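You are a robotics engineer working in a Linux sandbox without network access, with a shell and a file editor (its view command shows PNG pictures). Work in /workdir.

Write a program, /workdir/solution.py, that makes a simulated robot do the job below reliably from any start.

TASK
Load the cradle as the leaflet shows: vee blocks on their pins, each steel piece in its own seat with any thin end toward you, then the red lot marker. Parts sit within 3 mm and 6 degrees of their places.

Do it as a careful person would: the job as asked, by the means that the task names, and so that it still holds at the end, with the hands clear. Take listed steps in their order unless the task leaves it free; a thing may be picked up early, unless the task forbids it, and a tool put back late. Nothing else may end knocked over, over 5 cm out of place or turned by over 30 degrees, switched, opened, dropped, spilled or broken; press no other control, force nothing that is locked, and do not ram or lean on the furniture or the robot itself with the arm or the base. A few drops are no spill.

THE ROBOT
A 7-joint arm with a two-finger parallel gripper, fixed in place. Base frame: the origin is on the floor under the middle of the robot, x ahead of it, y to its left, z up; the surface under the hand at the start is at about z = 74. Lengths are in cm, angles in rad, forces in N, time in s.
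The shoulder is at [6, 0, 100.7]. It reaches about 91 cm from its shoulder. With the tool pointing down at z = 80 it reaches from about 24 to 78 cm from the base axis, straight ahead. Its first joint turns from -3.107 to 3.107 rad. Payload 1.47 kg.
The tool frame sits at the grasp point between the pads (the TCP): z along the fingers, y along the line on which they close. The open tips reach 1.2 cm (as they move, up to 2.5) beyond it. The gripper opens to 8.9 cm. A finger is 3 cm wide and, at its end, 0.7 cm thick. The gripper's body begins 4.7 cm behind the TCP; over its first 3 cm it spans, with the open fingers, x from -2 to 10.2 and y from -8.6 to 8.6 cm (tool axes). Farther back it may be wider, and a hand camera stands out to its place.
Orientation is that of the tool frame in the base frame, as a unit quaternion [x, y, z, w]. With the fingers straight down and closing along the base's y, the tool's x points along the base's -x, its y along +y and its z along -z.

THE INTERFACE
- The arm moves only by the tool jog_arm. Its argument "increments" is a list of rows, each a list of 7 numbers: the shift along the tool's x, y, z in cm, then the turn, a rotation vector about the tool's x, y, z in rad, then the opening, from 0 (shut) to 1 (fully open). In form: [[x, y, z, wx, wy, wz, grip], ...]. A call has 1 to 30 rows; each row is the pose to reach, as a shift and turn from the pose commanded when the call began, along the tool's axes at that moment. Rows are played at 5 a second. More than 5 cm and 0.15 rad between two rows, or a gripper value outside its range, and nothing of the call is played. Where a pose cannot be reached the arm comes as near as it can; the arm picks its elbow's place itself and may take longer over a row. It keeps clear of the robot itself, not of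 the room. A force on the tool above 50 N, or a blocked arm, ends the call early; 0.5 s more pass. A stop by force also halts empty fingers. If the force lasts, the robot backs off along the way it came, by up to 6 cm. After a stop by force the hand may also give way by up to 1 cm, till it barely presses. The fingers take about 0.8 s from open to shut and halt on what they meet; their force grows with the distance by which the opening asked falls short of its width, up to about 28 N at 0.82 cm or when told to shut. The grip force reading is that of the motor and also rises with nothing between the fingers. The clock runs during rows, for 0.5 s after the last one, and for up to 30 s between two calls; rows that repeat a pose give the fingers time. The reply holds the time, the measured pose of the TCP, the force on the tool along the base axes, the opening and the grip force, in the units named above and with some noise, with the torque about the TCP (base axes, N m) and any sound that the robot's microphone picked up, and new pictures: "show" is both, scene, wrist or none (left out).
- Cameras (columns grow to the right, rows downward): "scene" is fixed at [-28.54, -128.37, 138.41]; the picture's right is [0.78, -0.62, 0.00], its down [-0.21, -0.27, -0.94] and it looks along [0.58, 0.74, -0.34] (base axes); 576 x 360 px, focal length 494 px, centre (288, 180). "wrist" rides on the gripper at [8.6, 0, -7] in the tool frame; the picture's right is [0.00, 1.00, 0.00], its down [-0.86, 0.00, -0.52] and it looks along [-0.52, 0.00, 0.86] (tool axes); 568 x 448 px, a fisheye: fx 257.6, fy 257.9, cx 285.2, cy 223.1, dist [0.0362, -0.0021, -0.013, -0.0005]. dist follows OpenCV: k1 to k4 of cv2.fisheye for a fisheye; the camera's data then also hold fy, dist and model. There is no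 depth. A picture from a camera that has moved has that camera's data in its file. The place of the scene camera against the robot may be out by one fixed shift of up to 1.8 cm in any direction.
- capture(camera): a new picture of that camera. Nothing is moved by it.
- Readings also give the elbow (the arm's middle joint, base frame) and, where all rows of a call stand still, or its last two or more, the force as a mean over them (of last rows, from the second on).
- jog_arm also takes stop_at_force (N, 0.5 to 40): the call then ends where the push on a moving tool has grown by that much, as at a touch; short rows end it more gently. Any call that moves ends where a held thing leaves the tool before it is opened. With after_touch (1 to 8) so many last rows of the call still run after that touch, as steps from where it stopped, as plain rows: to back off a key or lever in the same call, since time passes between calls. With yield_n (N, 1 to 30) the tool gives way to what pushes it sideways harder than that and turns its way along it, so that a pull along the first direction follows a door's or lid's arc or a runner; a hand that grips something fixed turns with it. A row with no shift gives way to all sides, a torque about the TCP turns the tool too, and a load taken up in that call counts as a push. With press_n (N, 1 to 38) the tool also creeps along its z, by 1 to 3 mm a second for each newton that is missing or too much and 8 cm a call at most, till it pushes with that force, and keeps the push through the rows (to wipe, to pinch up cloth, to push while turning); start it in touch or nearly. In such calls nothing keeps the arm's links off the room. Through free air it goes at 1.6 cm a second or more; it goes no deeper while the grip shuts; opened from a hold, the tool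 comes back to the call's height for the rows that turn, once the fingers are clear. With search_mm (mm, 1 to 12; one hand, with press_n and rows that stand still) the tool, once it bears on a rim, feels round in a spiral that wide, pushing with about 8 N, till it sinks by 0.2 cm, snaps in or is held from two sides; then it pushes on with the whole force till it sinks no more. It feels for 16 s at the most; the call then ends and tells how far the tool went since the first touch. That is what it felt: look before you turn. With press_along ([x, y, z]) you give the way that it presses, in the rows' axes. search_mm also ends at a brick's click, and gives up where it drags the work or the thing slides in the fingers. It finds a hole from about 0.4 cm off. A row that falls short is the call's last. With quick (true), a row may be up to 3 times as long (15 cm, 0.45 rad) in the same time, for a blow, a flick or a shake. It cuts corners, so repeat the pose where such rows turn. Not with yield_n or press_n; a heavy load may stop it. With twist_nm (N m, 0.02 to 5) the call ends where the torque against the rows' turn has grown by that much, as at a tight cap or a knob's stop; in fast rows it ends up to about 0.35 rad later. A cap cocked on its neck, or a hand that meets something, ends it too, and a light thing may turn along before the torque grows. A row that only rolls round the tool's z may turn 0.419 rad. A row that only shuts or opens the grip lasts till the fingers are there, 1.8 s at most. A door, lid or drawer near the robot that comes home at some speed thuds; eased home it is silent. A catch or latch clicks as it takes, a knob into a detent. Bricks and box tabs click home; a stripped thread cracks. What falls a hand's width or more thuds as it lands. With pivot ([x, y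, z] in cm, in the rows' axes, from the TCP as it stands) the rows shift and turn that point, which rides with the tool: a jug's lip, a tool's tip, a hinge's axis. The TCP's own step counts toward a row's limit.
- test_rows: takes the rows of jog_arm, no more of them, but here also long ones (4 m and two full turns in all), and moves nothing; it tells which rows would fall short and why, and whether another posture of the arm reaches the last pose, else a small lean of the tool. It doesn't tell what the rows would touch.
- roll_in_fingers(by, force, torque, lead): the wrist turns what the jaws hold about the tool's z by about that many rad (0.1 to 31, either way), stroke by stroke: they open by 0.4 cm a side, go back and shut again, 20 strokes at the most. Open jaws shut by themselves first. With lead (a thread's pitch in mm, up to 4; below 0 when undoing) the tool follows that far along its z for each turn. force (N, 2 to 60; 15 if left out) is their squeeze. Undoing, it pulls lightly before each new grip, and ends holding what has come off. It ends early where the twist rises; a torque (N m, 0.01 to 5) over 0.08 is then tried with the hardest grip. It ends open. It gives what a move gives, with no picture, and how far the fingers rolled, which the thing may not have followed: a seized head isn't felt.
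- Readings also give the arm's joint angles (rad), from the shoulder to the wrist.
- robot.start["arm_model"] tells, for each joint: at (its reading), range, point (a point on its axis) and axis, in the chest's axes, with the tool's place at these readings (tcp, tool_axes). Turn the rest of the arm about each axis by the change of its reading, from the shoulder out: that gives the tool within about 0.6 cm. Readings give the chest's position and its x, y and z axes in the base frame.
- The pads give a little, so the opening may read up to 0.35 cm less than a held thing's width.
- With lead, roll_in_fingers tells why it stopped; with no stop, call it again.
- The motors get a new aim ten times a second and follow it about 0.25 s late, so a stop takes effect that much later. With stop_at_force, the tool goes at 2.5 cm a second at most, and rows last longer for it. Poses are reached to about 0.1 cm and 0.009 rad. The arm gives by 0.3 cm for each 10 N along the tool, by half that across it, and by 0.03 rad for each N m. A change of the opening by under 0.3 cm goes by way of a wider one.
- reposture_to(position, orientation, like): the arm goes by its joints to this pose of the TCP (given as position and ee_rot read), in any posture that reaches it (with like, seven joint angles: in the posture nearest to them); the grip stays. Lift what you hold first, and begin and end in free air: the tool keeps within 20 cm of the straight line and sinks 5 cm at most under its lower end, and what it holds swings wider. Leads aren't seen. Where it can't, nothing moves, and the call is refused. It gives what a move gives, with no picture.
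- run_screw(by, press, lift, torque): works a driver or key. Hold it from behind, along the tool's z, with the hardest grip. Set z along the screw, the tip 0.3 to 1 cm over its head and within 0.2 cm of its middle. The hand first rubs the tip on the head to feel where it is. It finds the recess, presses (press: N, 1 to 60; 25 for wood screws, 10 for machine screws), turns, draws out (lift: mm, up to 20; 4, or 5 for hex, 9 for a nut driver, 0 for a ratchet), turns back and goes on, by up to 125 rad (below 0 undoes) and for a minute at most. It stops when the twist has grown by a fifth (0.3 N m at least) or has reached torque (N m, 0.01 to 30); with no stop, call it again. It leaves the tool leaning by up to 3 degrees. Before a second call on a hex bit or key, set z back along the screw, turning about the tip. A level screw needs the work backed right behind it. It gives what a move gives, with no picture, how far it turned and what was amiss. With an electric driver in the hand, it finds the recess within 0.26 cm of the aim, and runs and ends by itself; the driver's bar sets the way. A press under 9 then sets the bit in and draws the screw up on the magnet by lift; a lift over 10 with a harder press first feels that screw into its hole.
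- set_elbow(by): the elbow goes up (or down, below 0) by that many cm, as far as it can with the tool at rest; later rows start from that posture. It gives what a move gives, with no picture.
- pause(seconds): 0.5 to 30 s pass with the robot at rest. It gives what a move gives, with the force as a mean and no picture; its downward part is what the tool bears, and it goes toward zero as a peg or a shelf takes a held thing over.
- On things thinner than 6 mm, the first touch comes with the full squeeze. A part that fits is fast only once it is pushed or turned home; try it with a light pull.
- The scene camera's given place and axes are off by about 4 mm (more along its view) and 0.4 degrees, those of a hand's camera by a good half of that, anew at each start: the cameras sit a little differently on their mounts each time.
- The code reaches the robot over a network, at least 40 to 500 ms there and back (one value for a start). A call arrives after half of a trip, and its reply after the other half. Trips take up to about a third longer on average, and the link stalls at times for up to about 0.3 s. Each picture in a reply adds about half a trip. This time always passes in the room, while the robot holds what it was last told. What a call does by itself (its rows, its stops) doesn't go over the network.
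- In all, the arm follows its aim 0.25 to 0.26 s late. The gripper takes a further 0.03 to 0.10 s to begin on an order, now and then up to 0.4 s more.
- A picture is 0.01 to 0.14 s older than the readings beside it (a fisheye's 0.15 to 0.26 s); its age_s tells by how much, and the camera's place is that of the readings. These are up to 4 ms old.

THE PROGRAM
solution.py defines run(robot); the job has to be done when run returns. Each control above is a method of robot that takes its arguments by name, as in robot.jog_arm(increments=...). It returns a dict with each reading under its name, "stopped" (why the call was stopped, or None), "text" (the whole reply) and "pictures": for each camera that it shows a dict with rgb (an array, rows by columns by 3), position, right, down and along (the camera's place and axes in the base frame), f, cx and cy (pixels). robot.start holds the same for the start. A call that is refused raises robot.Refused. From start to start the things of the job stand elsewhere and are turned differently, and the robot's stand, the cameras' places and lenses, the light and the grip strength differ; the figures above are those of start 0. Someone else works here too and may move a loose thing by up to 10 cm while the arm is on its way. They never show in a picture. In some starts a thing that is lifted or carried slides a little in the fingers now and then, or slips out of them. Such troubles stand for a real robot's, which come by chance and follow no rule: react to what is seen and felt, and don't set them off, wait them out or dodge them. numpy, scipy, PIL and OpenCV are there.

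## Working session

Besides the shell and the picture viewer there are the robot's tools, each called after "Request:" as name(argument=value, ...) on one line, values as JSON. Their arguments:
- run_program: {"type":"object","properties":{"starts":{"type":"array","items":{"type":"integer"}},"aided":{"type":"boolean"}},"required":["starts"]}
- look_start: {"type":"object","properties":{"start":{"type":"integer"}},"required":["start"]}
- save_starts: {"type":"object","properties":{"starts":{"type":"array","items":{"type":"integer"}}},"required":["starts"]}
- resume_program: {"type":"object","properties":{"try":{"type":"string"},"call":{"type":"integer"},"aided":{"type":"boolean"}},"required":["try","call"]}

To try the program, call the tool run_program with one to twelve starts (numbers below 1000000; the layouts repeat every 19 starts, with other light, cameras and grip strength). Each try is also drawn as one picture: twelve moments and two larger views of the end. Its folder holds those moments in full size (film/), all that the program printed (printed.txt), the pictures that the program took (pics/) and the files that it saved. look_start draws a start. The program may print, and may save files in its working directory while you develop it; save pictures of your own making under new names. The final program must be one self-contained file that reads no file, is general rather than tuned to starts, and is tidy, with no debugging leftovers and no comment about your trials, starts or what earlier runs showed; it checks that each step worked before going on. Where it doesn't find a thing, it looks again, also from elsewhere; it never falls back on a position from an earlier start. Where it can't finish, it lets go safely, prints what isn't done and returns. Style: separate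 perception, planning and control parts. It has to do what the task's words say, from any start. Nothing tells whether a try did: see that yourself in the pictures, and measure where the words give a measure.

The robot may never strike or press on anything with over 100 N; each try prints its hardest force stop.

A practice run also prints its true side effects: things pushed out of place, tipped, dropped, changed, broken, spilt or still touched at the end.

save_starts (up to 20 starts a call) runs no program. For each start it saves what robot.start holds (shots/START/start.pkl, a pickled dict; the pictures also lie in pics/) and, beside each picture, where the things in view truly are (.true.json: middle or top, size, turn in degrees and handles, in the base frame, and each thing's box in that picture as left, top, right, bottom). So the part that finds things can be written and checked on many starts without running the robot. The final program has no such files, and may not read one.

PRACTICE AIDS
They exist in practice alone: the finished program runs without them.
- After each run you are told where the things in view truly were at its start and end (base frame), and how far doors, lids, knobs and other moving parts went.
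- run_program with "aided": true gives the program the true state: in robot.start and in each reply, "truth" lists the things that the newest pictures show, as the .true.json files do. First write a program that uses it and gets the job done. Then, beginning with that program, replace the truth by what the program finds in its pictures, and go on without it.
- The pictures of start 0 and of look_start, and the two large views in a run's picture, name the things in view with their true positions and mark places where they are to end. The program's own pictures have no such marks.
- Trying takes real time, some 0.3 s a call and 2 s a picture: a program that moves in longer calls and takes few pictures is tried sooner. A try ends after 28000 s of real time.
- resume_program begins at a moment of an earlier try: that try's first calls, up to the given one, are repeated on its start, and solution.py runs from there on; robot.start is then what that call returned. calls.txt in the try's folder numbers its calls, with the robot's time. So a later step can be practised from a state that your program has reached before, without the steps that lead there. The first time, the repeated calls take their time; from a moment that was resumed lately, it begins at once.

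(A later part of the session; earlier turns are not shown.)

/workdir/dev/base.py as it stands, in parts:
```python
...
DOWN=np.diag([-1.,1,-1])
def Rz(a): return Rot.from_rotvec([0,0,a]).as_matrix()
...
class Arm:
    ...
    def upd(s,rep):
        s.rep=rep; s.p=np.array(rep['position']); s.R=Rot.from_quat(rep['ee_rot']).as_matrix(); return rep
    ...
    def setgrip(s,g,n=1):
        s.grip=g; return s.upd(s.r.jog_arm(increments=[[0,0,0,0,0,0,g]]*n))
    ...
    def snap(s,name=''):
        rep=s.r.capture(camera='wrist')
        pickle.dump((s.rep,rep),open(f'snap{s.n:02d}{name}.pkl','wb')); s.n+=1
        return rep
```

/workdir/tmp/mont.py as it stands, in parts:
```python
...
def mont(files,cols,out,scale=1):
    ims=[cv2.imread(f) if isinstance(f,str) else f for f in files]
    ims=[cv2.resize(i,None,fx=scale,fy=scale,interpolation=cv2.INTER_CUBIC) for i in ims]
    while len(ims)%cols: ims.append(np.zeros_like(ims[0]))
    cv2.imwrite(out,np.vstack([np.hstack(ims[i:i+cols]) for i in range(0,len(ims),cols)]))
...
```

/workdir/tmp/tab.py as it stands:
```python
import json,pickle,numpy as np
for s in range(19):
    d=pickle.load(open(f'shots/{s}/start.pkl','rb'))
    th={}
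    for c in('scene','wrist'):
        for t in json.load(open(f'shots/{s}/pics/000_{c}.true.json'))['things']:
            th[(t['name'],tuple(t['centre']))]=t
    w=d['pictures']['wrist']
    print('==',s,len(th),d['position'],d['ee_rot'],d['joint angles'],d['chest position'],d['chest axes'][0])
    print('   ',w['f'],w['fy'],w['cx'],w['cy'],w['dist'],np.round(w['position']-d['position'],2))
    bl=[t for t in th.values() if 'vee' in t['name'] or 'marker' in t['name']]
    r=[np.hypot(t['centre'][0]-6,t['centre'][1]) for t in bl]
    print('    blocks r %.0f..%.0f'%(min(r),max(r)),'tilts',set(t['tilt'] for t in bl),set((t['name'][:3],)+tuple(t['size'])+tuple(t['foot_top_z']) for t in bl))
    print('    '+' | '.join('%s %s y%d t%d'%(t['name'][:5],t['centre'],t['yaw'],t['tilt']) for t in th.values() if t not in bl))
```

Request:
run_program(starts=[0], aided=true)

```text
start 0: the program ran to its end; ended at 40 s after 35 calls; force stops 0; side effects: none; picture: runs/003_start0/film.png
truly, at the start (base frame, cm): low vee block middle [81.9, 17.7, 75.3], turned 5.0 degrees; low vee block middle [40.4, 26.6, 75.3], turned -179.0 degrees; low vee block middle [46.3, 10.3, 75.3], turned -131.0 degrees; low vee block middle [72.9, 18.6, 75.3], turned 76.0 degrees; low vee block middle [42.1, 2.0, 75.3], turned -54.0 degrees; low vee block middle [67.2, 29.7, 75.3], turned 126.0 degrees; low vee block middle [48.1, -6.5, 75.3], turned 161.0 degrees; high vee block middle [37.0, -7.4, 75.6], turned -131.0 degrees; high vee block middle [64.4, 19.2, 75.6], turned -83.0 degrees; low vee block middle [57.1, 13.8, 75.3], turned -5.0 degrees; lot marker middle [48.9, 0.7, 76.2], turned 173.0 degrees; dark round blank middle [64.5, -33.4, 75.7], turned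 -116.0 degrees; bright round blank middle [46.0, -17.4, 75.3], turned 126.0 degrees; rusty stepped blank middle [68.2, -18.8, 75.5], turned 1.0 degrees; rusty stepped blank middle [40.6, -32.0, 75.5], turned 127.0 degrees; flanged shaft middle [64.1, -52.5, 75.7], turned 67.0 degrees
truly, at the end (base frame, cm): low vee block middle [81.9, 17.7, 75.3], turned 5.0 degrees; low vee block middle [40.4, 26.6, 75.3], turned -179.0 degrees; low vee block middle [46.3, 10.3, 75.3], turned -131.0 degrees; low vee block middle [72.9, 18.6, 75.3], turned 76.0 degrees; low vee block middle [42.1, 2.0, 75.3], turned -54.0 degrees; low vee block middle [67.2, 29.7, 75.3], turned 126.0 degrees; low vee block middle [48.1, -6.5, 75.3], turned 161.0 degrees; high vee block middle [37.0, -7.4, 75.6], turned -131.0 degrees; high vee block middle [64.4, 19.2, 75.6], turned -83.0 degrees; low vee block middle [57.1, 13.8, 75.3], turned -5.0 degrees; lot marker middle [48.9, 0.7, 76.2], turned 173.0 degrees; dark round blank middle [64.5, -33.4, 75.7], turned -116.0 degrees; bright round blank middle [46.0, -17.4, 75.3], turned 126.0 degrees; rusty stepped blank middle [68.2, -18.8, 75.5], turned 1.0 degrees; rusty stepped blank middle [40.6, -32.0, 75.5], turned 127.0 degrees; flanged shaft middle [64.1, -52.5, 75.7], turned 67.0 degrees
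low vee block', 'centre': [81.9, 17.7, 75.3], 'size': [4.4, 2.0, 2.6], 'yaw': 5.0, 'tilt': 0, 'foot_top_z': [74.0, 76.6]}, {'name': 'low vee block', 'centre': [40.4, 26.6, 75.3], 'size': [4.4, 2.0, 2.6], 'yaw': -179.0, 'tilt': 0, 'foot_top_z': [74.0, 76.6]}, {'name': 'low vee block', 'centre': [46.3, 10.3, 75.3], 'size': [4.4, 2.0, 2.6], 'yaw': -131.0, 'tilt': 0, 'foot_top_z': [74.0, 76.6]}, {'name': 'low vee block', 'centre': [72.9, 18.6, 75.3], 'size': [4.4, 2.0, 2.6], 'yaw': 76.0, 'tilt': 0, 'foot_top_z': [74.0, 76.6]}, {'name': 'low vee block', 'centre': [42.1, 2.0, 75.3], 'size': [4.4, 2.0, 2.6], 'yaw': -54.0, 'tilt': 0, 'foot_top_z': [74.0, 76.6]}, {'name': 'low vee block', 'centre': [67.2, 29.7, 75.3], 'size': [4.4, 2.0, 2.6], 'yaw': 126.0, 'tilt': 0, 'foot_top_z': [74.0, 76.6]}, {'name': 'low vee block', 'centre': [48.1, -6.5, 75.3], 'size': [4.4, 2.0, 2.6], 'yaw': 161.0, 'tilt': 0, 'foot_top_z': [74.0, 76.6]}, {'name': 'high vee block', 'centre': [37.0, -7.4, 75.6], 'size': [4.4, 2.0, 3.3], 'yaw': -131.0, 'tilt': 0, 'foot_top_z': [74.0, 77.3]}, {'name': 'high vee block', 'centre': [64.4, 19.2, 75.6], 'size': [4.4, 2.0, 3.3], 'yaw': -83.0, 'tilt': 0, 'foot_top_z': [74.0, 77.3]}, {'name': 'low vee block', 'centre': [57.1, 13.8, 75.3], 'size': [4.4, 2.0, 2.6], 'yaw': -5.0, 'tilt': 0, 'foot_top_z': [74.0, 76.6]}, {'name': 'lot marker', 'centre': [48.9, 0.7, 76.2], 'size': [2.6, 2.6, 4.4], 'yaw': 173.0, 'tilt': 0, 'foot_top_z': [74.0, 78.4]}, {'name': 'dark round blank', 'centre': [64.5, -33.4, 75.7], 'size': [2.8, 13.0, 2.8], 'yaw': -116.0, 'tilt': 12, 'foot_top_z': [73.7, 77.6]}, {'name': 'bright round blank', 'centre': [46.0, -17.4, 75.3], 'size': [2.6, 12.4, 2.6], 'yaw': 126.0, 'tilt': 0, 'foot_top_z': [74.0, 76.6]}, {'name': 'rusty stepped blank', 'centre': [68.2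, -18.8, 75.5], 'size': [3.0, 13.0, 3.0], 'yaw': 1.0, 'tilt': 0, 'foot_top_z': [74.0, 77.0]}, {'name': 'rusty stepped blank', 'centre': [40.6, -32.0, 75.5], 'size': [3.0, 13.0, 3.0], 'yaw': 127.0, 'tilt': 15, 'foot_top_z': [73.7, 77.3]}, {'name': 'flanged shaft', 'centre': [64.1, -52.5, 75.7], 'size': [3.4, 13.3, 3.4], 'yaw': 67.0, 'tilt': 6, 'foot_top_z': [73.4, 78.0]}], 'pictures': {}}
go [ 55 -44  90] -> [54.78, -44.23, 90.03] ang [ 0.     0.    -0.002] F [-0.1, -0.3, -0.4] None t 37.7 [-0.288, 0.864, -0.77, 1.168, 0.578, 1.321, 2.133]
go [ 66 -48  90] -> [60.23, -45.75, 89.96] ang [-0.004 -0.002  0.   ] F [0.6, -0.2, -0.5] None t 39.3 [-0.574, 1.203, -0.63, 0.415, 0.578, 1.593, 2.327]
```

```bash
cd /workdir/runs/003_start0; ls . pics film; cut -c1-900 printed.txt; head -20 calls.txt; cd /workdir; python3 -c "
import cv2,glob,sys
sys.path.append('tmp'); from mont import mont
f=sorted(glob.glob('runs/003_start0/pics/*wrist.png')); print(f)
import pickle
ims=[pickle.load(open(p,'rb'))[1]['pictures']['wrist']['rgb'][::-1,::-1,::-1].copy() for p in sorted(glob.glob('runs/003_start0/snap*'))]
mont(ims[:4],2,'tmp/m1.png',1.7); mont(ims[4:7],2,'tmp/m2.png',1.7); mont(ims[7:11],2,'tmp/m3.png',1.7); mont(ims[11:15],2,'tmp/m4.png',1.7)
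"
```

```text
.:
calls.txt
film
film.png
pics
printed.txt
snap00leaf.pkl
snap01leaf.pkl
snap02leaf.pkl
snap03leaf.pkl
snap04leaf.pkl
snap05leaf.pkl
snap06leaf.pkl
snap07cr.pkl
snap08cr.pkl
snap09cr.pkl
snap10cr.pkl
snap11cr.pkl
snap12cr.pkl
snap13cr.pkl
snap14rack.pkl
snap15rack.pkl
solution.py

film:
00_0s.png
01_6s.png
02_6s.png
03_12s.png
04_19s.png
05_19s.png
06_27s.png
07_27s.png
08_33s.png
09_39s.png
10_39s.png
11_40s.png

pics:
000_scene.json
000_scene.png
000_wrist.json
000_wrist.png
002_wrist.json
002_wrist.png
004_wrist.json
004_wrist.png
007_wrist.json
007_wrist.png
009_wrist.json
009_wrist.png
011_wrist.json
011_wrist.png
014_wrist.json
014_wrist.png
016_wrist.json
016_wrist.png
020_wrist.json
020_wrist.png
022_wrist.json
022_wrist.png
024_wrist.json
024_wrist.png
027_wrist.json
027_wrist.png
030_wrist.json
030_wrist.png
033_wrist.json
033_wrist.png
035_wrist.json
035_wrist.png
038_wrist.json
038_wrist.png
041_wrist.json
041_wrist.png
go [ 66.85 -18.25 102.53] -> [67.06, -18.17, 102.28] ang [-0.0018 -0.0017 -0.0015] F [-0.2, -0.5, 0.1] None t 2.2 [-0.529, 0.22, 0.194, 1.799, 0.351, 0.667, 2.407]
go [ 78.85 -27.25 103.53] -> [78.76, -27.32, 103.76] ang [ 0.0007 -0.0016 -0.0001] F [0.3, -0.4, -0.3] None t 4.3 [-0.492, 0.838, 0.124, 0.806, 0.234, 1.047, 2.482]
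go [ 74.85 -27.25  91.53] -> [74.9, -27.22, 91.73] ang [0.0004 0.0028 0.0001] F [-0.6, -1.1, -0.9] None t 6.3 [-0.586, 0.702, 0.208, 1.386, 0.304, 0.627, 2.316]
go [ 77.35 -17.25 103.53] -> [77.13, -16.96, 103.63] ang [-0.0013  0.0007  0.0006] F [-0.2, 0.0, 0.5] None t 8.3 [-0.387, 0.545, 0.14, 1.306, 0.218, 0.805, 2.581]
go [ 73.35 -17.25  91.53] -> [73.47, -17.61, 91.35] ang [0.0003 0.0047 0.0002] F [-0.3, 0.4, 0.0] None t 10.2 [-0.476, 0.536, 0.22, 1.679, 0.305, 0.456, 2.423]
go [ 75.85  -7.25 103.53] -> [75.86, -7.23, 103.5] ang [ 0.0017 -0.0074  0.0017] F [0.3, 0.1, 0.6] None t 12.5 [-0.239, 0.415, 0.126, 1.506, 0.159, 0.707, 2.749]
go [71.85 -7.25 91.53] -> [71.68, -6.95, 91.43] ang [ 0.0024  0.0029 -0.0004] F [-0.7, 0.5, -0.2] None t 14.5 [-0.311, 0.408, 0.206, 1.888, 0.237, 0.333, 2.635]
go [ 55 -10 100] -> [55.49, -9.76, 99.78] ang [0.002 0.002 0.   ] F [1.3, 0.0, 0.5] None t 17.3 [-0.229, 0.096, 0.035, 1.836, -0.002, 1.208, 2.948]
go [ 64.15 -11.    94.77] -> [63.9, -11.52, 95.06] ang [-0.004  -0.001  -0.0006] F [0.2, -1.3, 1.1] None t 19.5 [-0.18, 0.757, 0.016, 0.967, -0.066, 1.716, 2.976]
go [ 63.15 -24.    82.77] -> [63.39, -24.04, 82.79] ang [-0.004  -0.001  -0.0006] F [0.8, -0.2, -0.4] None t 22.3 [-0.358, 0.955, 0.005, 0.977, -0.112, 1.492, 2.813]
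go [ 63.15 -11.    82.77] -> [62.73, -10.55, 83.0] ang [ 0.0006  0.0009 -0.004 ] F [-1.2, 0.3, 0.4] None t 24.2 [-0.215, 0.754, 0.075, 1.319, -0.098, 1.368, 3.026]
go [63.15  3.   82.77] -> [63.05, 2.81, 82.73] ang [ 0.0037 -0.001   0.0026] F [-0.6, 0.3, 1.1] None t 26.9 [0.26, 0.763, -0.314, 1.347, 0.22, 1.37, 3.056]
go [55  3 95] -> [55.16, 2.81, 94.75] ang [ 0.002  0.    -0.002] F [-0.1, 0.4, -0.1] None t 28.8 [1.052, 0.18, -1.051, 1.984, 0.18, 1.073, 3.067]
go [54  3 83] -> [54.17, 3.36, 83.13] ang [ 0.    -0.002 -0.002] F [0.6, -0.3, 0.2] None t 30.9 [0.935, 0.374, -0.899, 2.152, 0.414, 0.796, 2.916]
taken dict_keys(['stopped', 'text', 'taken', 'truth', 'pictures'])
go [ 54 -11  83] -> [53.69, -11.26, 83.19] ang [0.    0.002 0.004] F [0.2, -0.4, 1.0] None t 33.0 [0.644, 0.408, -0.918, 2.124, 0.45, 0.812, 2.587]
go [ 54 -24  83] -> [54.08, -24.03, 82.88] ang [0.    0.    0.004] F [0.2, 0.1, 0.1] None t 35.0 [0.297, 0.567, -0.852, 1.918, 0.541, 0.901, 2.311]
{'stopped': None, 'text': 'would fall short: row 2 (row 2: the arm is stretched; short by 10.3 cm and 0.0 rad; no clear posture reaches the last pose from here)', 'would fall short': 'row 2 (row 2: the arm is stretched; short by 10.3 cm and 0.0 rad; no clear posture reaches the last pose from here)', 'truth': [{'name': 'low vee block', 'centre': [81.9, 17.7, 75.3], 'size': [4.4, 2.0, 2.6], 'yaw': 5.0, 'tilt': 0, 'foot_top_z': [74.0, 76.6]}, {'name': 'low vee block', 'centre': [40.4, 26.6, 75.3], 'size': [4.4, 2.0, 2.6], 'yaw': -179.0, 'tilt': 0, 'foot_top_z': [74.0, 76.6]}, {'name': 'low vee block', 'centre': [46.3, 10.3, 75.3], 'size': [4.4, 2.0, 2.6], 'yaw': -131.0, 'tilt': 0, 'foot_top_z': [74.0, 76.6]}, {'name': 'low vee block', 'centre': [72.9, 18.6, 75.3], 'size': [4.4, 2.0, 2.6], 'yaw': 76.0, 'tilt': 0, 'foot_top_z':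 [74.0, 76.6]}, {'name': 'low vee block', 'centre': [42.1, 2.0, 7
go [ 55 -44  90] -> [54.78, -44.23, 90.03] ang [ 0.     0.    -0.002] F [-0.1, -0.3, -0.4] None t 37.7 [-0.288, 0.864, -0.77, 1.168, 0.578, 1.321, 2.133]
go [ 66 -48  90] -> [60.23, -45.75, 89.96] ang [-0.004 -0.002  0.   ] F [0.6, -0.2, -0.5] None t 39.3 [-0.574, 1.203, -0.63, 0.415, 0.578, 1.593, 2.327]
1 2.2 s jog_arm
2 2.5 s capture
3 4.3 s jog_arm
4 4.5 s capture
5 6.3 s jog_arm
6 6.5 s capture
7 8.3 s jog_arm
8 8.6 s capture
9 10.2 s jog_arm
10 10.5 s capture
11 12.5 s jog_arm
12 12.7 s capture
13 14.5 s jog_arm
14 14.7 s capture
15 17.3 s jog_arm
16 19.5 s jog_arm
17 19.7 s capture
18 22.3 s jog_arm
19 22.6 s capture
20 24.2 s jog_arm
['runs/003_start0/pics/000_wrist.png', 'runs/003_start0/pics/002_wrist.png', 'runs/003_start0/pics/004_wrist.png', 'runs/003_start0/pics/007_wrist.png', 'runs/003_start0/pics/009_wrist.png', 'runs/003_start0/pics/011_wrist.png', 'runs/003_start0/pics/014_wrist.png', 'runs/003_start0/pics/016_wrist.png', 'runs/003_start0/pics/020_wrist.png', 'runs/003_start0/pics/022_wrist.png', 'runs/003_start0/pics/024_wrist.png', 'runs/003_start0/pics/027_wrist.png', 'runs/003_start0/pics/030_wrist.png', 'runs/003_start0/pics/033_wrist.png', 'runs/003_start0/pics/035_wrist.png', 'runs/003_start0/pics/038_wrist.png', 'runs/003_start0/pics/041_wrist.png']
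```

View /workdir/tmp/m1.png

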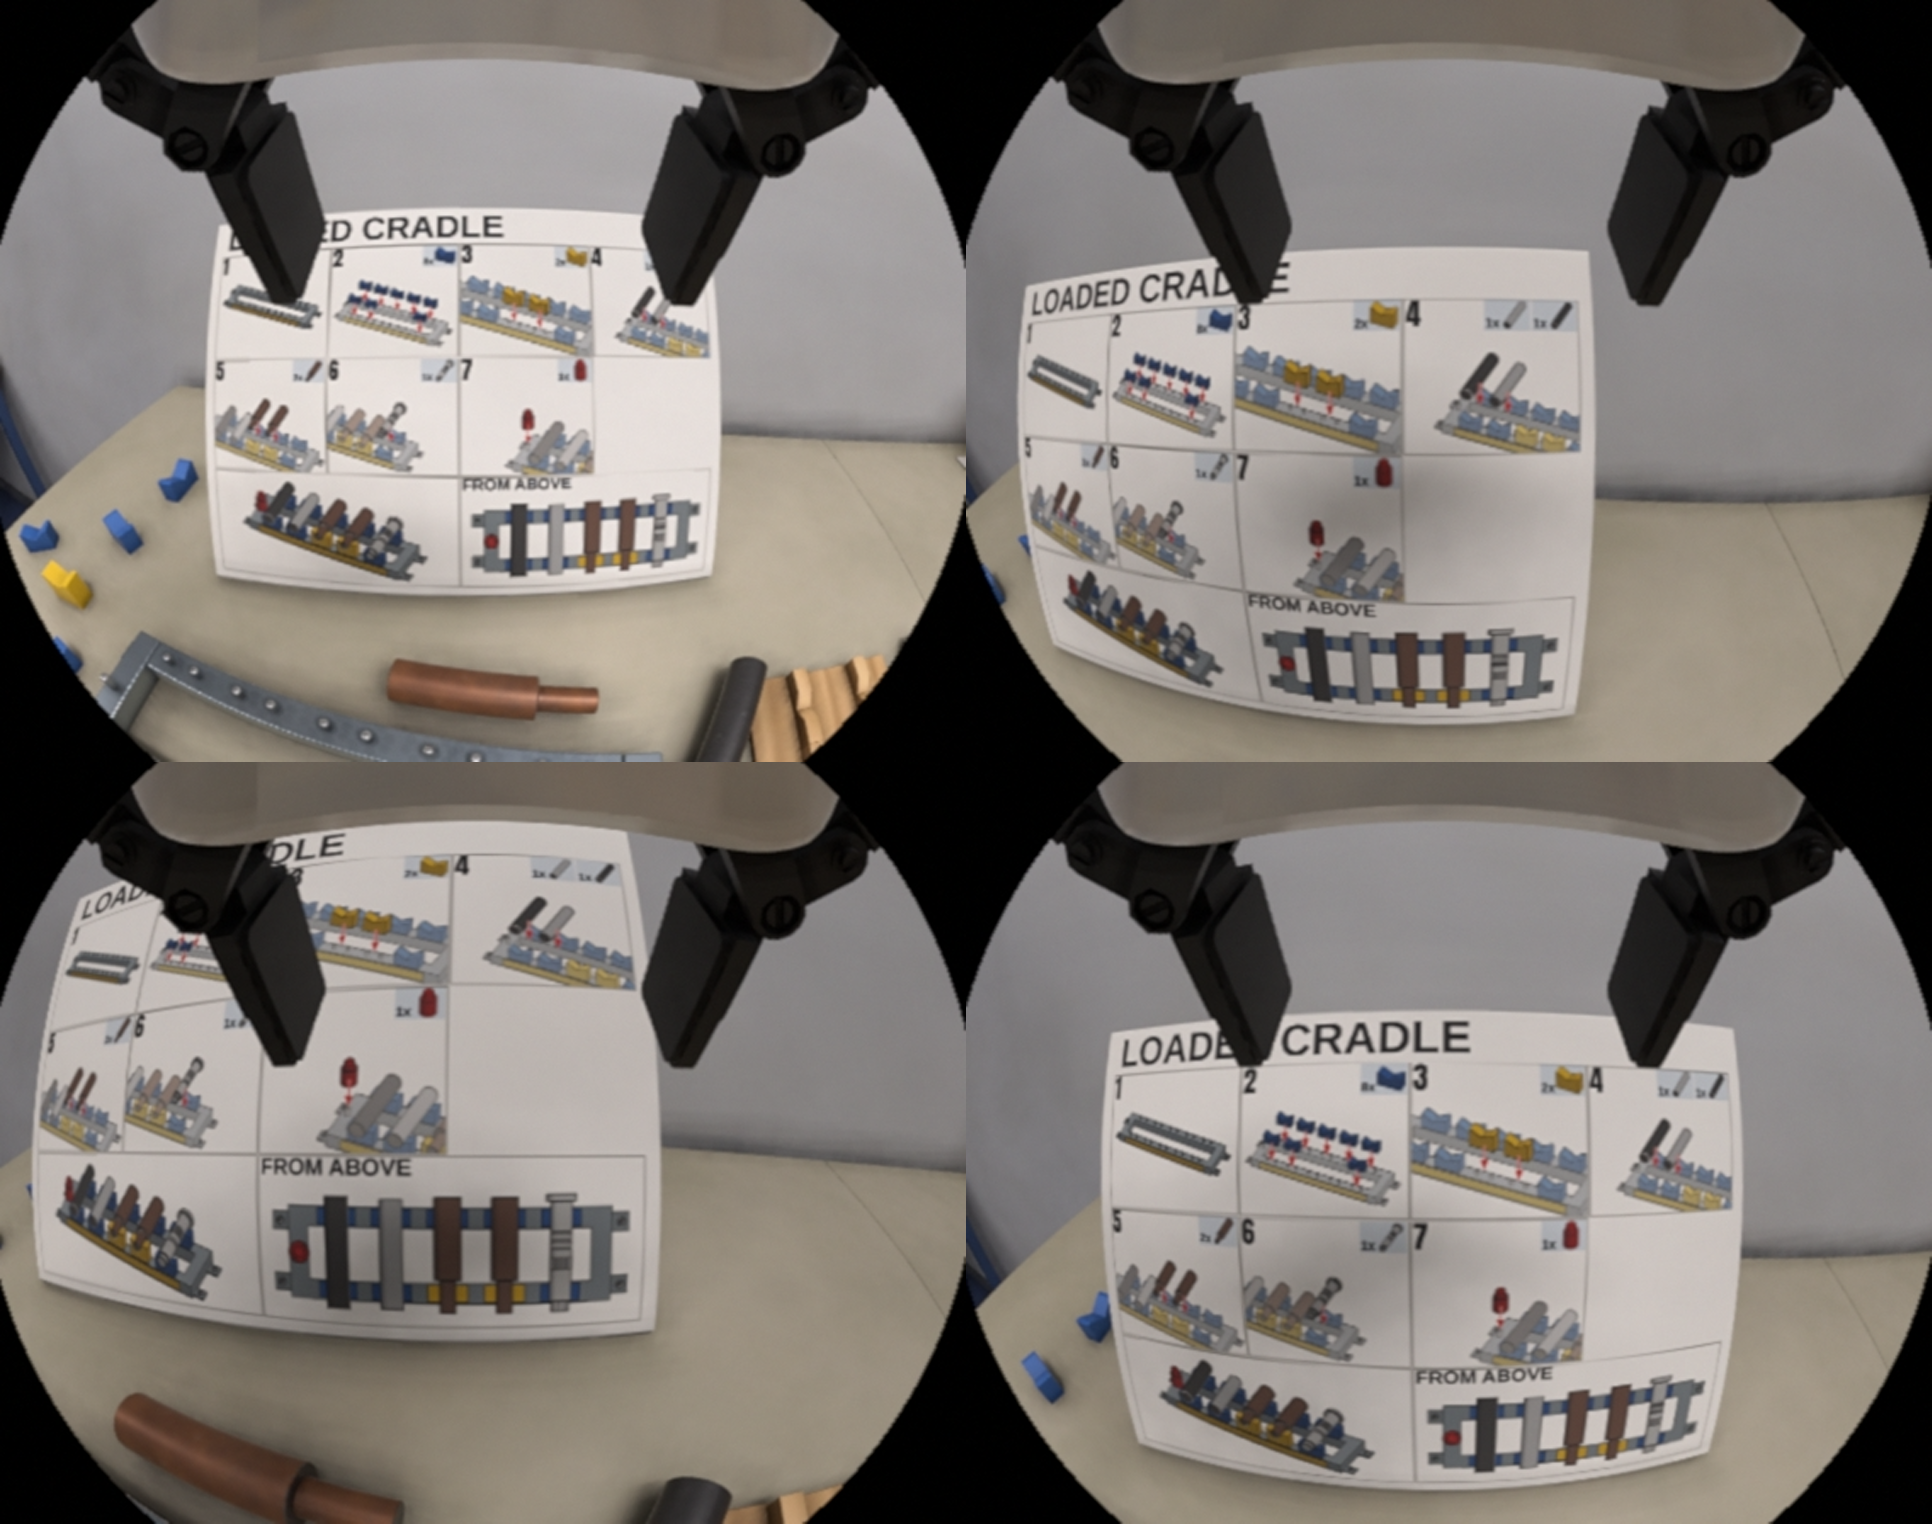

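View /workdir/tmp/m3.png

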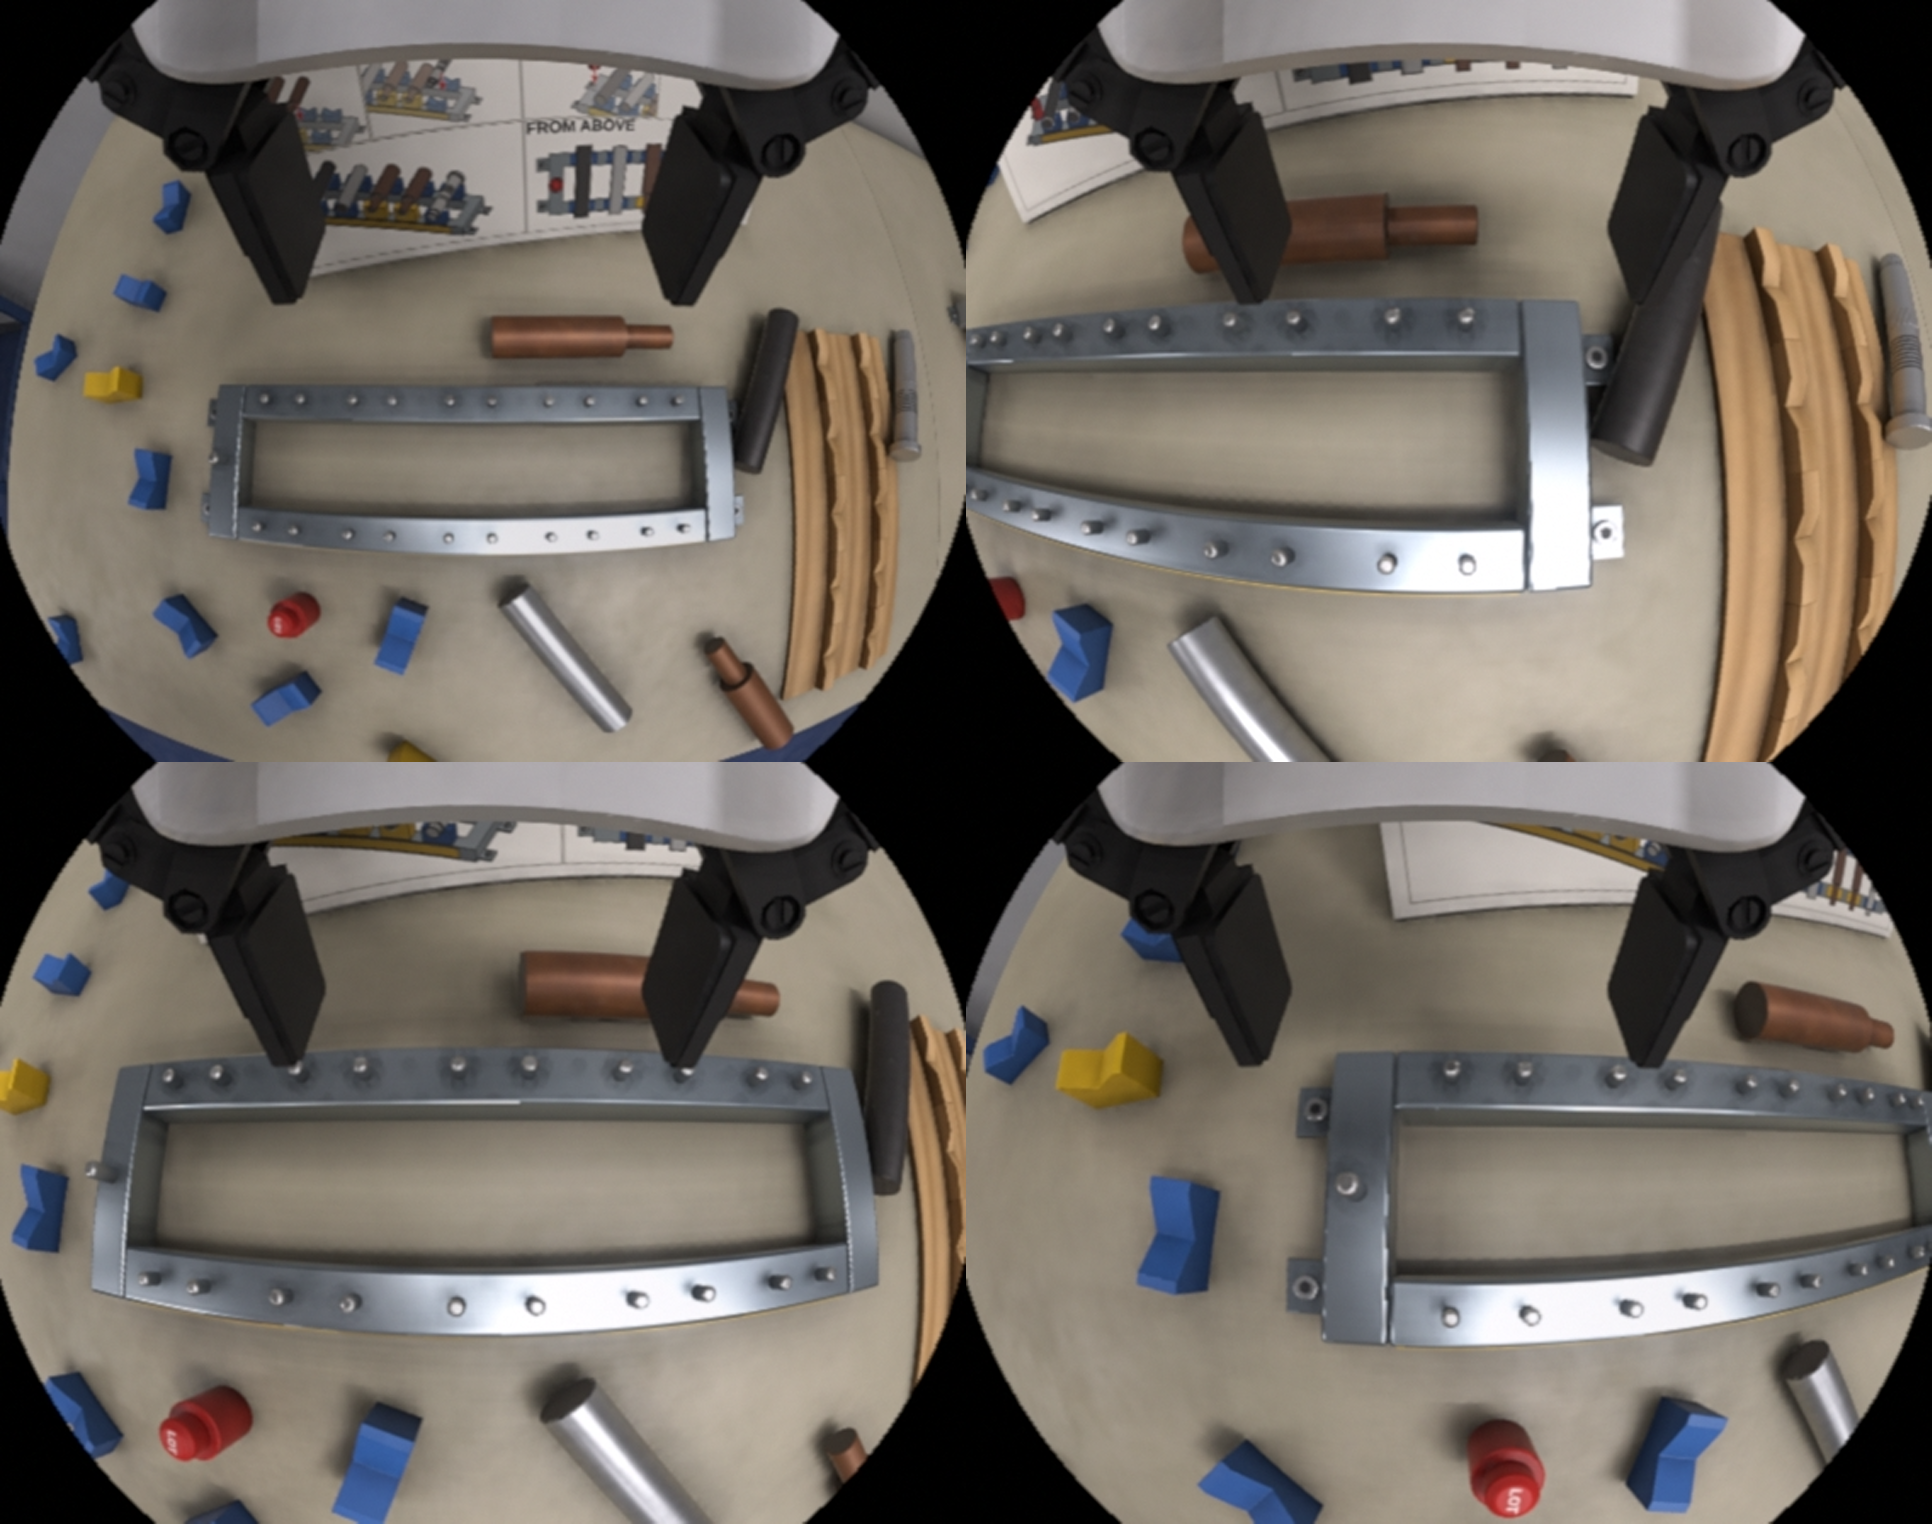

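View /workdir/tmp/m4.png

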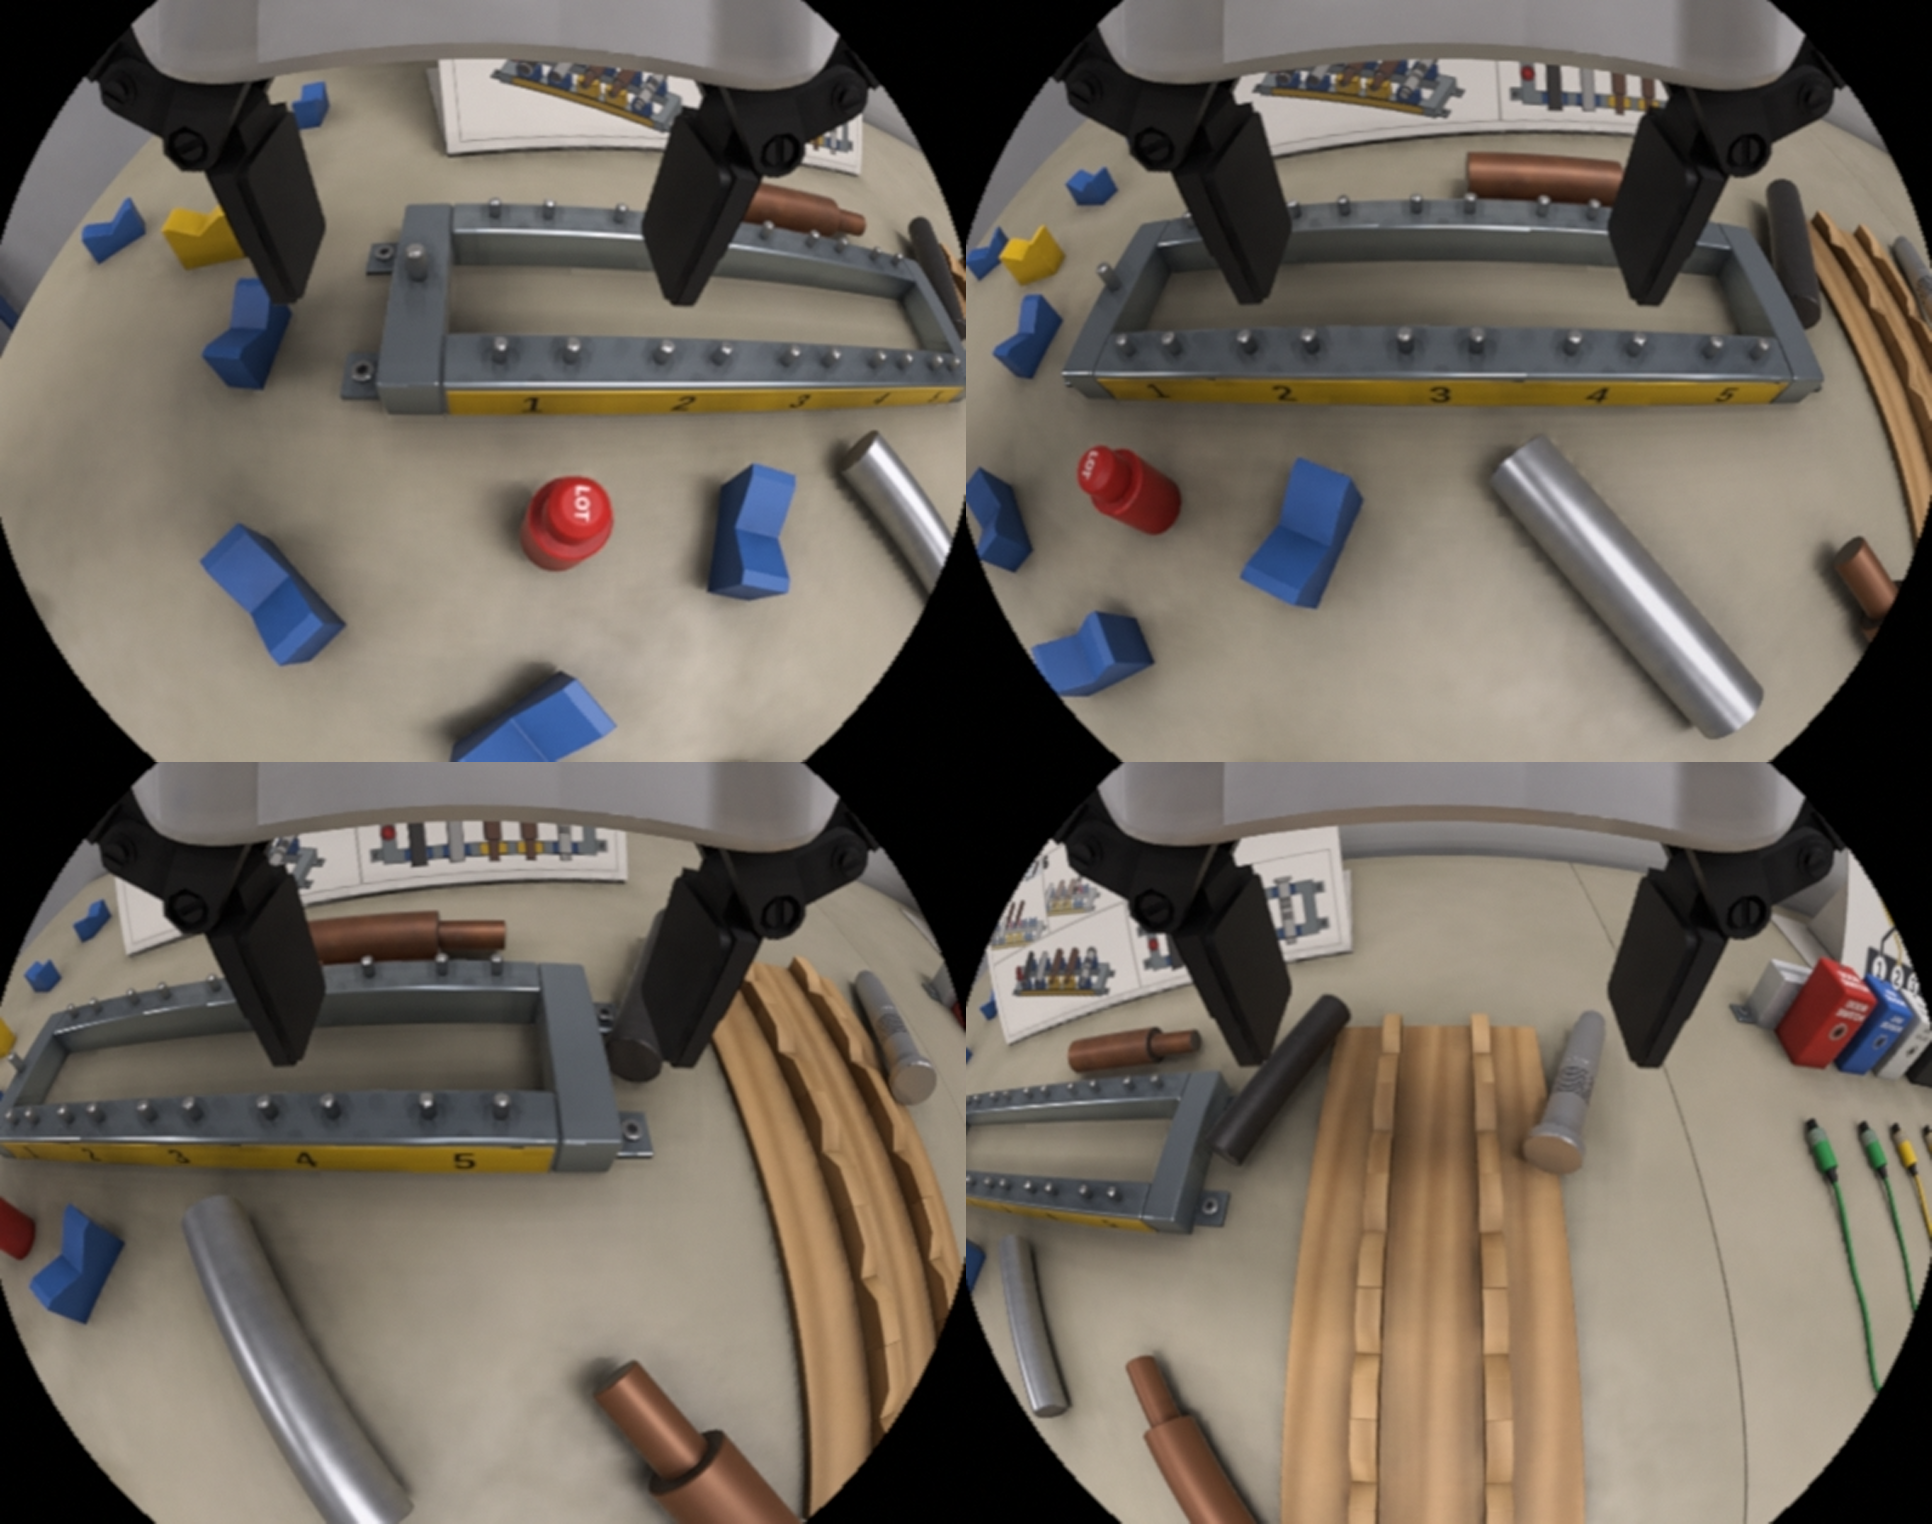

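Request:
save_starts(starts=[19,20,21,22,23,24,25,26,27,28,29,30,31,32,33,34,35,36,37,38])

```text
shots/19: start.pkl, pics/000_scene.true.json, pics/000_wrist.true.json
shots/20: start.pkl, pics/000_scene.true.json, pics/000_wrist.true.json
shots/21: start.pkl, pics/000_scene.true.json, pics/000_wrist.true.json
shots/22: start.pkl, pics/000_scene.true.json, pics/000_wrist.true.json
shots/23: start.pkl, pics/000_scene.true.json, pics/000_wrist.true.json
shots/24: start.pkl, pics/000_scene.true.json, pics/000_wrist.true.json
shots/25: start.pkl, pics/000_scene.true.json, pics/000_wrist.true.json
shots/26: start.pkl, pics/000_scene.true.json, pics/000_wrist.true.json
shots/27: start.pkl, pics/000_scene.true.json, pics/000_wrist.true.json
shots/28: start.pkl, pics/000_scene.true.json, pics/000_wrist.true.json
shots/29: start.pkl, pics/000_scene.true.json, pics/000_wrist.true.json
shots/30: start.pkl, pics/000_scene.true.json, pics/000_wrist.true.json
shots/31: start.pkl, pics/000_scene.true.json, pics/000_wrist.true.json
shots/32: start.pkl, pics/000_scene.true.json, pics/000_wrist.true.json
shots/33: start.pkl, pics/000_scene.true.json, pics/000_wrist.true.json
shots/34: start.pkl, pics/000_scene.true.json, pics/000_wrist.true.json
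shots/35: start.pkl, pics/000_scene.true.json, pics/000_wrist.true.json
shots/36: start.pkl, pics/000_scene.true.json, pics/000_wrist.true.json
shots/37: start.pkl, pics/000_scene.true.json, pics/000_wrist.true.json
shots/38: start.pkl, pics/000_scene.true.json, pics/000_wrist.true.json
```

```bash
cd /workdir; sed -i 's/range(19)/range(19,39)/' tmp/tab.py; python3 tmp/tab.py | grep -v blocks | cut -c1-170 | head -30; cat dev/base.py > solution.py; cat >> solution.py <<'E'
import time
class Arm2(Arm):
    def __init__(s,robot):
        super().__init__(robot)
        m=robot.start['arm_model']; s.cp=s.p.copy(); s.cR=s.R.copy()
    def go2(s,p,R=None,step=4.0,hold=0,**kw):
        R=s.cR if R is None else R
        d=s.cR.T@(np.array(p)-s.cp); w=Rot.from_matrix(s.cR.T@R).as_rotvec()
        n=int(max(1,np.ceil(np.linalg.norm(d)/step),np.ceil(np.linalg.norm(w)/0.13)))
        rows=[[*map(float,d*k/n),*map(float,w*k/n),s.grip] for k in range(1,n+1)]
        rows+=rows[-1:]*hold
        s.upd(s.r.jog_arm(increments=rows,**kw)); s.cp=np.array(p,float); s.cR=R; s.rp('go')
    def rp(s,n):
        rep=s.rep
        print(n,np.round(s.cp,2),'err',np.round(s.p-s.cp,2),np.round(Rot.from_matrix(s.R@s.cR.T).as_rotvec(),4),'F',rep['contact_force'],rep['stopped'],'t',rep['time'],rep['joint angles'],rep['opening'])
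    def wait(s,t=0.5):
        s.upd(s.r.pause(seconds=t)); s.rp('  wait')
def run(robot):
    a=Arm2(robot); t=time.time()
    a.go2([50,-20,95]); a.wait(); a.wait()
    a.go2([50,-20,95],Rz(1.57)@DOWN); a.wait(); a.wait()
    a.go2([50,0,95]); a.wait(); a.wait()
    a.go2([50,0,85]); a.wait()
    a.go2([50.1,0,85]); a.wait()
    a.go2([50.2,0,85]); a.wait()
    a.go2([50.2,0.1,85]); a.wait()
    a.go2([50.2,0.15,85]); a.wait()
    a.go2([50.2,0.1,85]); a.wait()
    a.go2([50.1,0.1,85]); a.wait()
    a.go2([55,-10,95],Rz(3.1)@DOWN,hold=2); a.wait(); a.snap()
    a.go2([40,15,95],hold=2); a.wait(); a.snap()
    a.go2([39,17,80],hold=2); a.wait()
    for g in (1,.75,.5,.25,0):
        a.setgrip(g,2); a.snap()
        a.go2([39,17,73],stop_at_force=4,step=0.3); print(a.rep['text'])
        a.wait()
        a.upd(robot.jog_arm(increments=[[0,0,0,0,0,0,g]])); a.rp('zero')
        a.cp=a.p.copy()
        a.go2([39,17,79]); a.wait()
    print(time.time()-t)
E
```

```text
== 19 16 [45.4, -9.09, 107.59] [-0.001, 1.0, 0.0, 0.0] [-1.724, -0.759, 1.03, 1.944, 0.634, 1.637, 2.342] [-0.02, 0.01, 100.71] [1.0, 0.0004, 0.0]
    257.6 257.9 285.2 223.1 [ 0.0362 -0.0021 -0.013  -0.0005] [-8.51  0.08  7.07]
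    dark  [64.5, -33.4, 75.7] y-116 t12 | brigh [46.0, -17.4, 75.3] y126 t0 | rusty [68.2, -18.8, 75.5] y1 t0 | rusty [40.6, -32.0, 75.5] y127 t15 | flang [64.1, -52.5, 7
== 20 16 [39.73, 24.5, 107.93] [0.0, 1.0, 0.0, 0.0] [0.771, -0.211, -0.127, 1.941, -0.026, 1.41, -2.489] [-0.02, -0.01, 100.7] [1.0, 0.0, 0.0]
    257.6 257.9 285.2 223.1 [ 0.0362 -0.0021 -0.013  -0.0005] [-8.54 -0.05  7.1 ]
    dark  [65.8, -50.2, 76.7] y-152 t13 | brigh [43.0, -32.0, 75.3] y107 t0 | rusty [43.6, -25.7, 75.5] y90 t0 | rusty [50.1, -57.8, 76.3] y-169 t7 | flang [58.5, -47.7, 
== 21 16 [25.57, -40.97, 106.33] [0.0, 1.0, 0.0, 0.0] [-1.114, -0.087, -0.01, 1.861, -0.002, 1.367, 2.018] [0.0, 0.01, 100.68] [1.0, 0.0004, 0.0]
    257.6 257.9 285.2 223.1 [ 0.0362 -0.0021 -0.013  -0.0005] [-8.62  0.05  7.1 ]
    dark  [63.3, -58.0, 75.4] y176 t0 | brigh [30.9, -61.7, 76.7] y-1 t0 | rusty [55.5, -54.4, 76.3] y-17 t7 | rusty [27.1, -41.9, 75.5] y12 t0 | flang [37.5, -38.3, 75.4
== 22 16 [27.89, -29.42, 103.97] [0.0, 1.0, 0.0, 0.0] [-0.908, -0.382, -0.019, 2.21, -0.007, 1.314, 2.218] [-0.03, 0.01, 100.7] [1.0, 0.0, 0.0]
    257.6 257.9 285.2 223.1 [ 0.0362 -0.0021 -0.013  -0.0005] [-8.48 -0.02  7.1 ]
    dark  [50.8, -49.8, 76.8] y4 t0 | brigh [35.2, -35.2, 75.3] y-50 t0 | rusty [58.1, -38.9, 75.5] y2 t0 | rusty [38.5, -51.9, 76.9] y4 t0 | flang [33.7, -15.2, 75.4] y-
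== 23 16 [25.1, -37.73, 102.84] [0.0, 1.0, 0.0, 0.0] [-1.091, -0.187, -0.01, 2.065, -0.002, 1.264, 2.042] [0.01, 0.0, 100.7] [1.0, 0.0, 0.0]
    257.6 257.9 285.2 223.1 [ 0.0362 -0.0021 -0.013  -0.0005] [-8.62 -0.02  7.06]
    dark  [63.1, -37.8, 75.7] y100 t94 | brigh [44.5, -56.9, 75.9] y-80 t0 | rusty [75.8, -45.9, 75.7] y106 t5 | rusty [51.9, -44.2, 76.1] y100 t0 | flang [42.8, -28.9, 7
== 24 16 [52.64, -4.11, 101.87] [0.0, 1.0, 0.0, 0.0] [1.744, -0.963, -1.253, 1.855, -0.899, 1.658, -2.555] [0.02, 0.01, 100.7] [1.0, 0.0004, 0.0]
    257.6 257.9 285.2 223.1 [ 0.0362 -0.0021 -0.013  -0.0005] [-8.54  0.08  7.08]
    dark  [33.3, 1.6, 75.4] y-11 t0 | brigh [30.8, 14.9, 75.3] y-97 t0 | rusty [41.7, -15.1, 76.1] y-91 t15 | rusty [31.8, -22.7, 76.0] y-166 t15 | flang [63.6, -11.1, 75
== 25 16 [46.12, -26.91, 102.14] [-0.001, 1.0, 0.0, 0.001] [-0.55, 0.016, -0.042, 1.866, 0.002, 1.258, 2.546] [0.0, -0.03, 100.71] [1.0, 0.0004, 0.0]
    257.6 257.9 285.2 223.1 [ 0.0362 -0.0021 -0.013  -0.0005] [-8.65 -0.05  7.06]
    dark  [57.0, -46.4, 75.4] y-92 t150 | brigh [35.0, -69.1, 75.3] y-82 t15 | rusty [57.5, -62.8, 76.1] y159 t15 | rusty [37.6, -34.9, 75.5] y-160 t0 | flang [39.5, -53.
== 26 16 [42.38, 28.21, 106.79] [0.0, 1.0, 0.0, 0.0] [0.649, -0.065, 0.009, 1.824, 0.0, 1.382, -2.484] [-0.01, 0.01, 100.7] [1.0, 0.0004, 0.0]
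    257.6 257.9 285.2 223.1 [ 0.0362 -0.0021 -0.013  -0.0005] [-8.52 -0.05  7.09]
    dark  [37.8, -24.1, 75.4] y-112 t0 | brigh [36.5, -37.2, 75.9] y97 t0 | rusty [68.2, -50.3, 75.5] y166 t0 | rusty [42.8, -31.5, 75.5] y90 t0 | flang [38.4, -52.0, 75.
== 27 16 [40.91, -34.31, 105.7] [0.0, 1.0, 0.0, 0.0] [-1.25, 0.038, 0.483, 1.744, -0.019, 1.365, 2.379] [0.0, -0.0, 100.7] [1.0, 0.0004, 0.0]
    257.6 257.9 285.2 223.1 [ 0.0362 -0.0021 -0.013  -0.0005] [-8.61 -0.02  7.1 ]
    dark  [58.9, -38.9, 75.4] y-101 t91 | brigh [41.0, -23.5, 75.3] y-101 t0 | rusty [69.2, -57.1, 76.1] y-170 t6 | rusty [51.8, -47.1, 76.1] y-94 t0 | flang [63.2, -49.0
== 28 16 [46.35, -26.5, 102.02] [0.0, 1.0, 0.0, 0.0] [-0.52, 0.016, -0.063, 1.869, 0.002, 1.257, 2.56] [-0.0, 0.01, 100.71] [1.0, 0.0, 0.0]
    257.6 257.9 285.2 223.1 [ 0.0362 -0.0021 -0.013  -0.0005] [-8.56 -0.08  7.09]
    dark  [55.2, -58.5, 76.6] y10 t19 | brigh [40.5, -30.1, 75.3] y-40 t0 | rusty [60.9, -54.2, 76.9] y8 t0 | rusty [68.5, -56.4, 75.5] y-4 t0 | flang [41.7, -45.9, 75.8]
```

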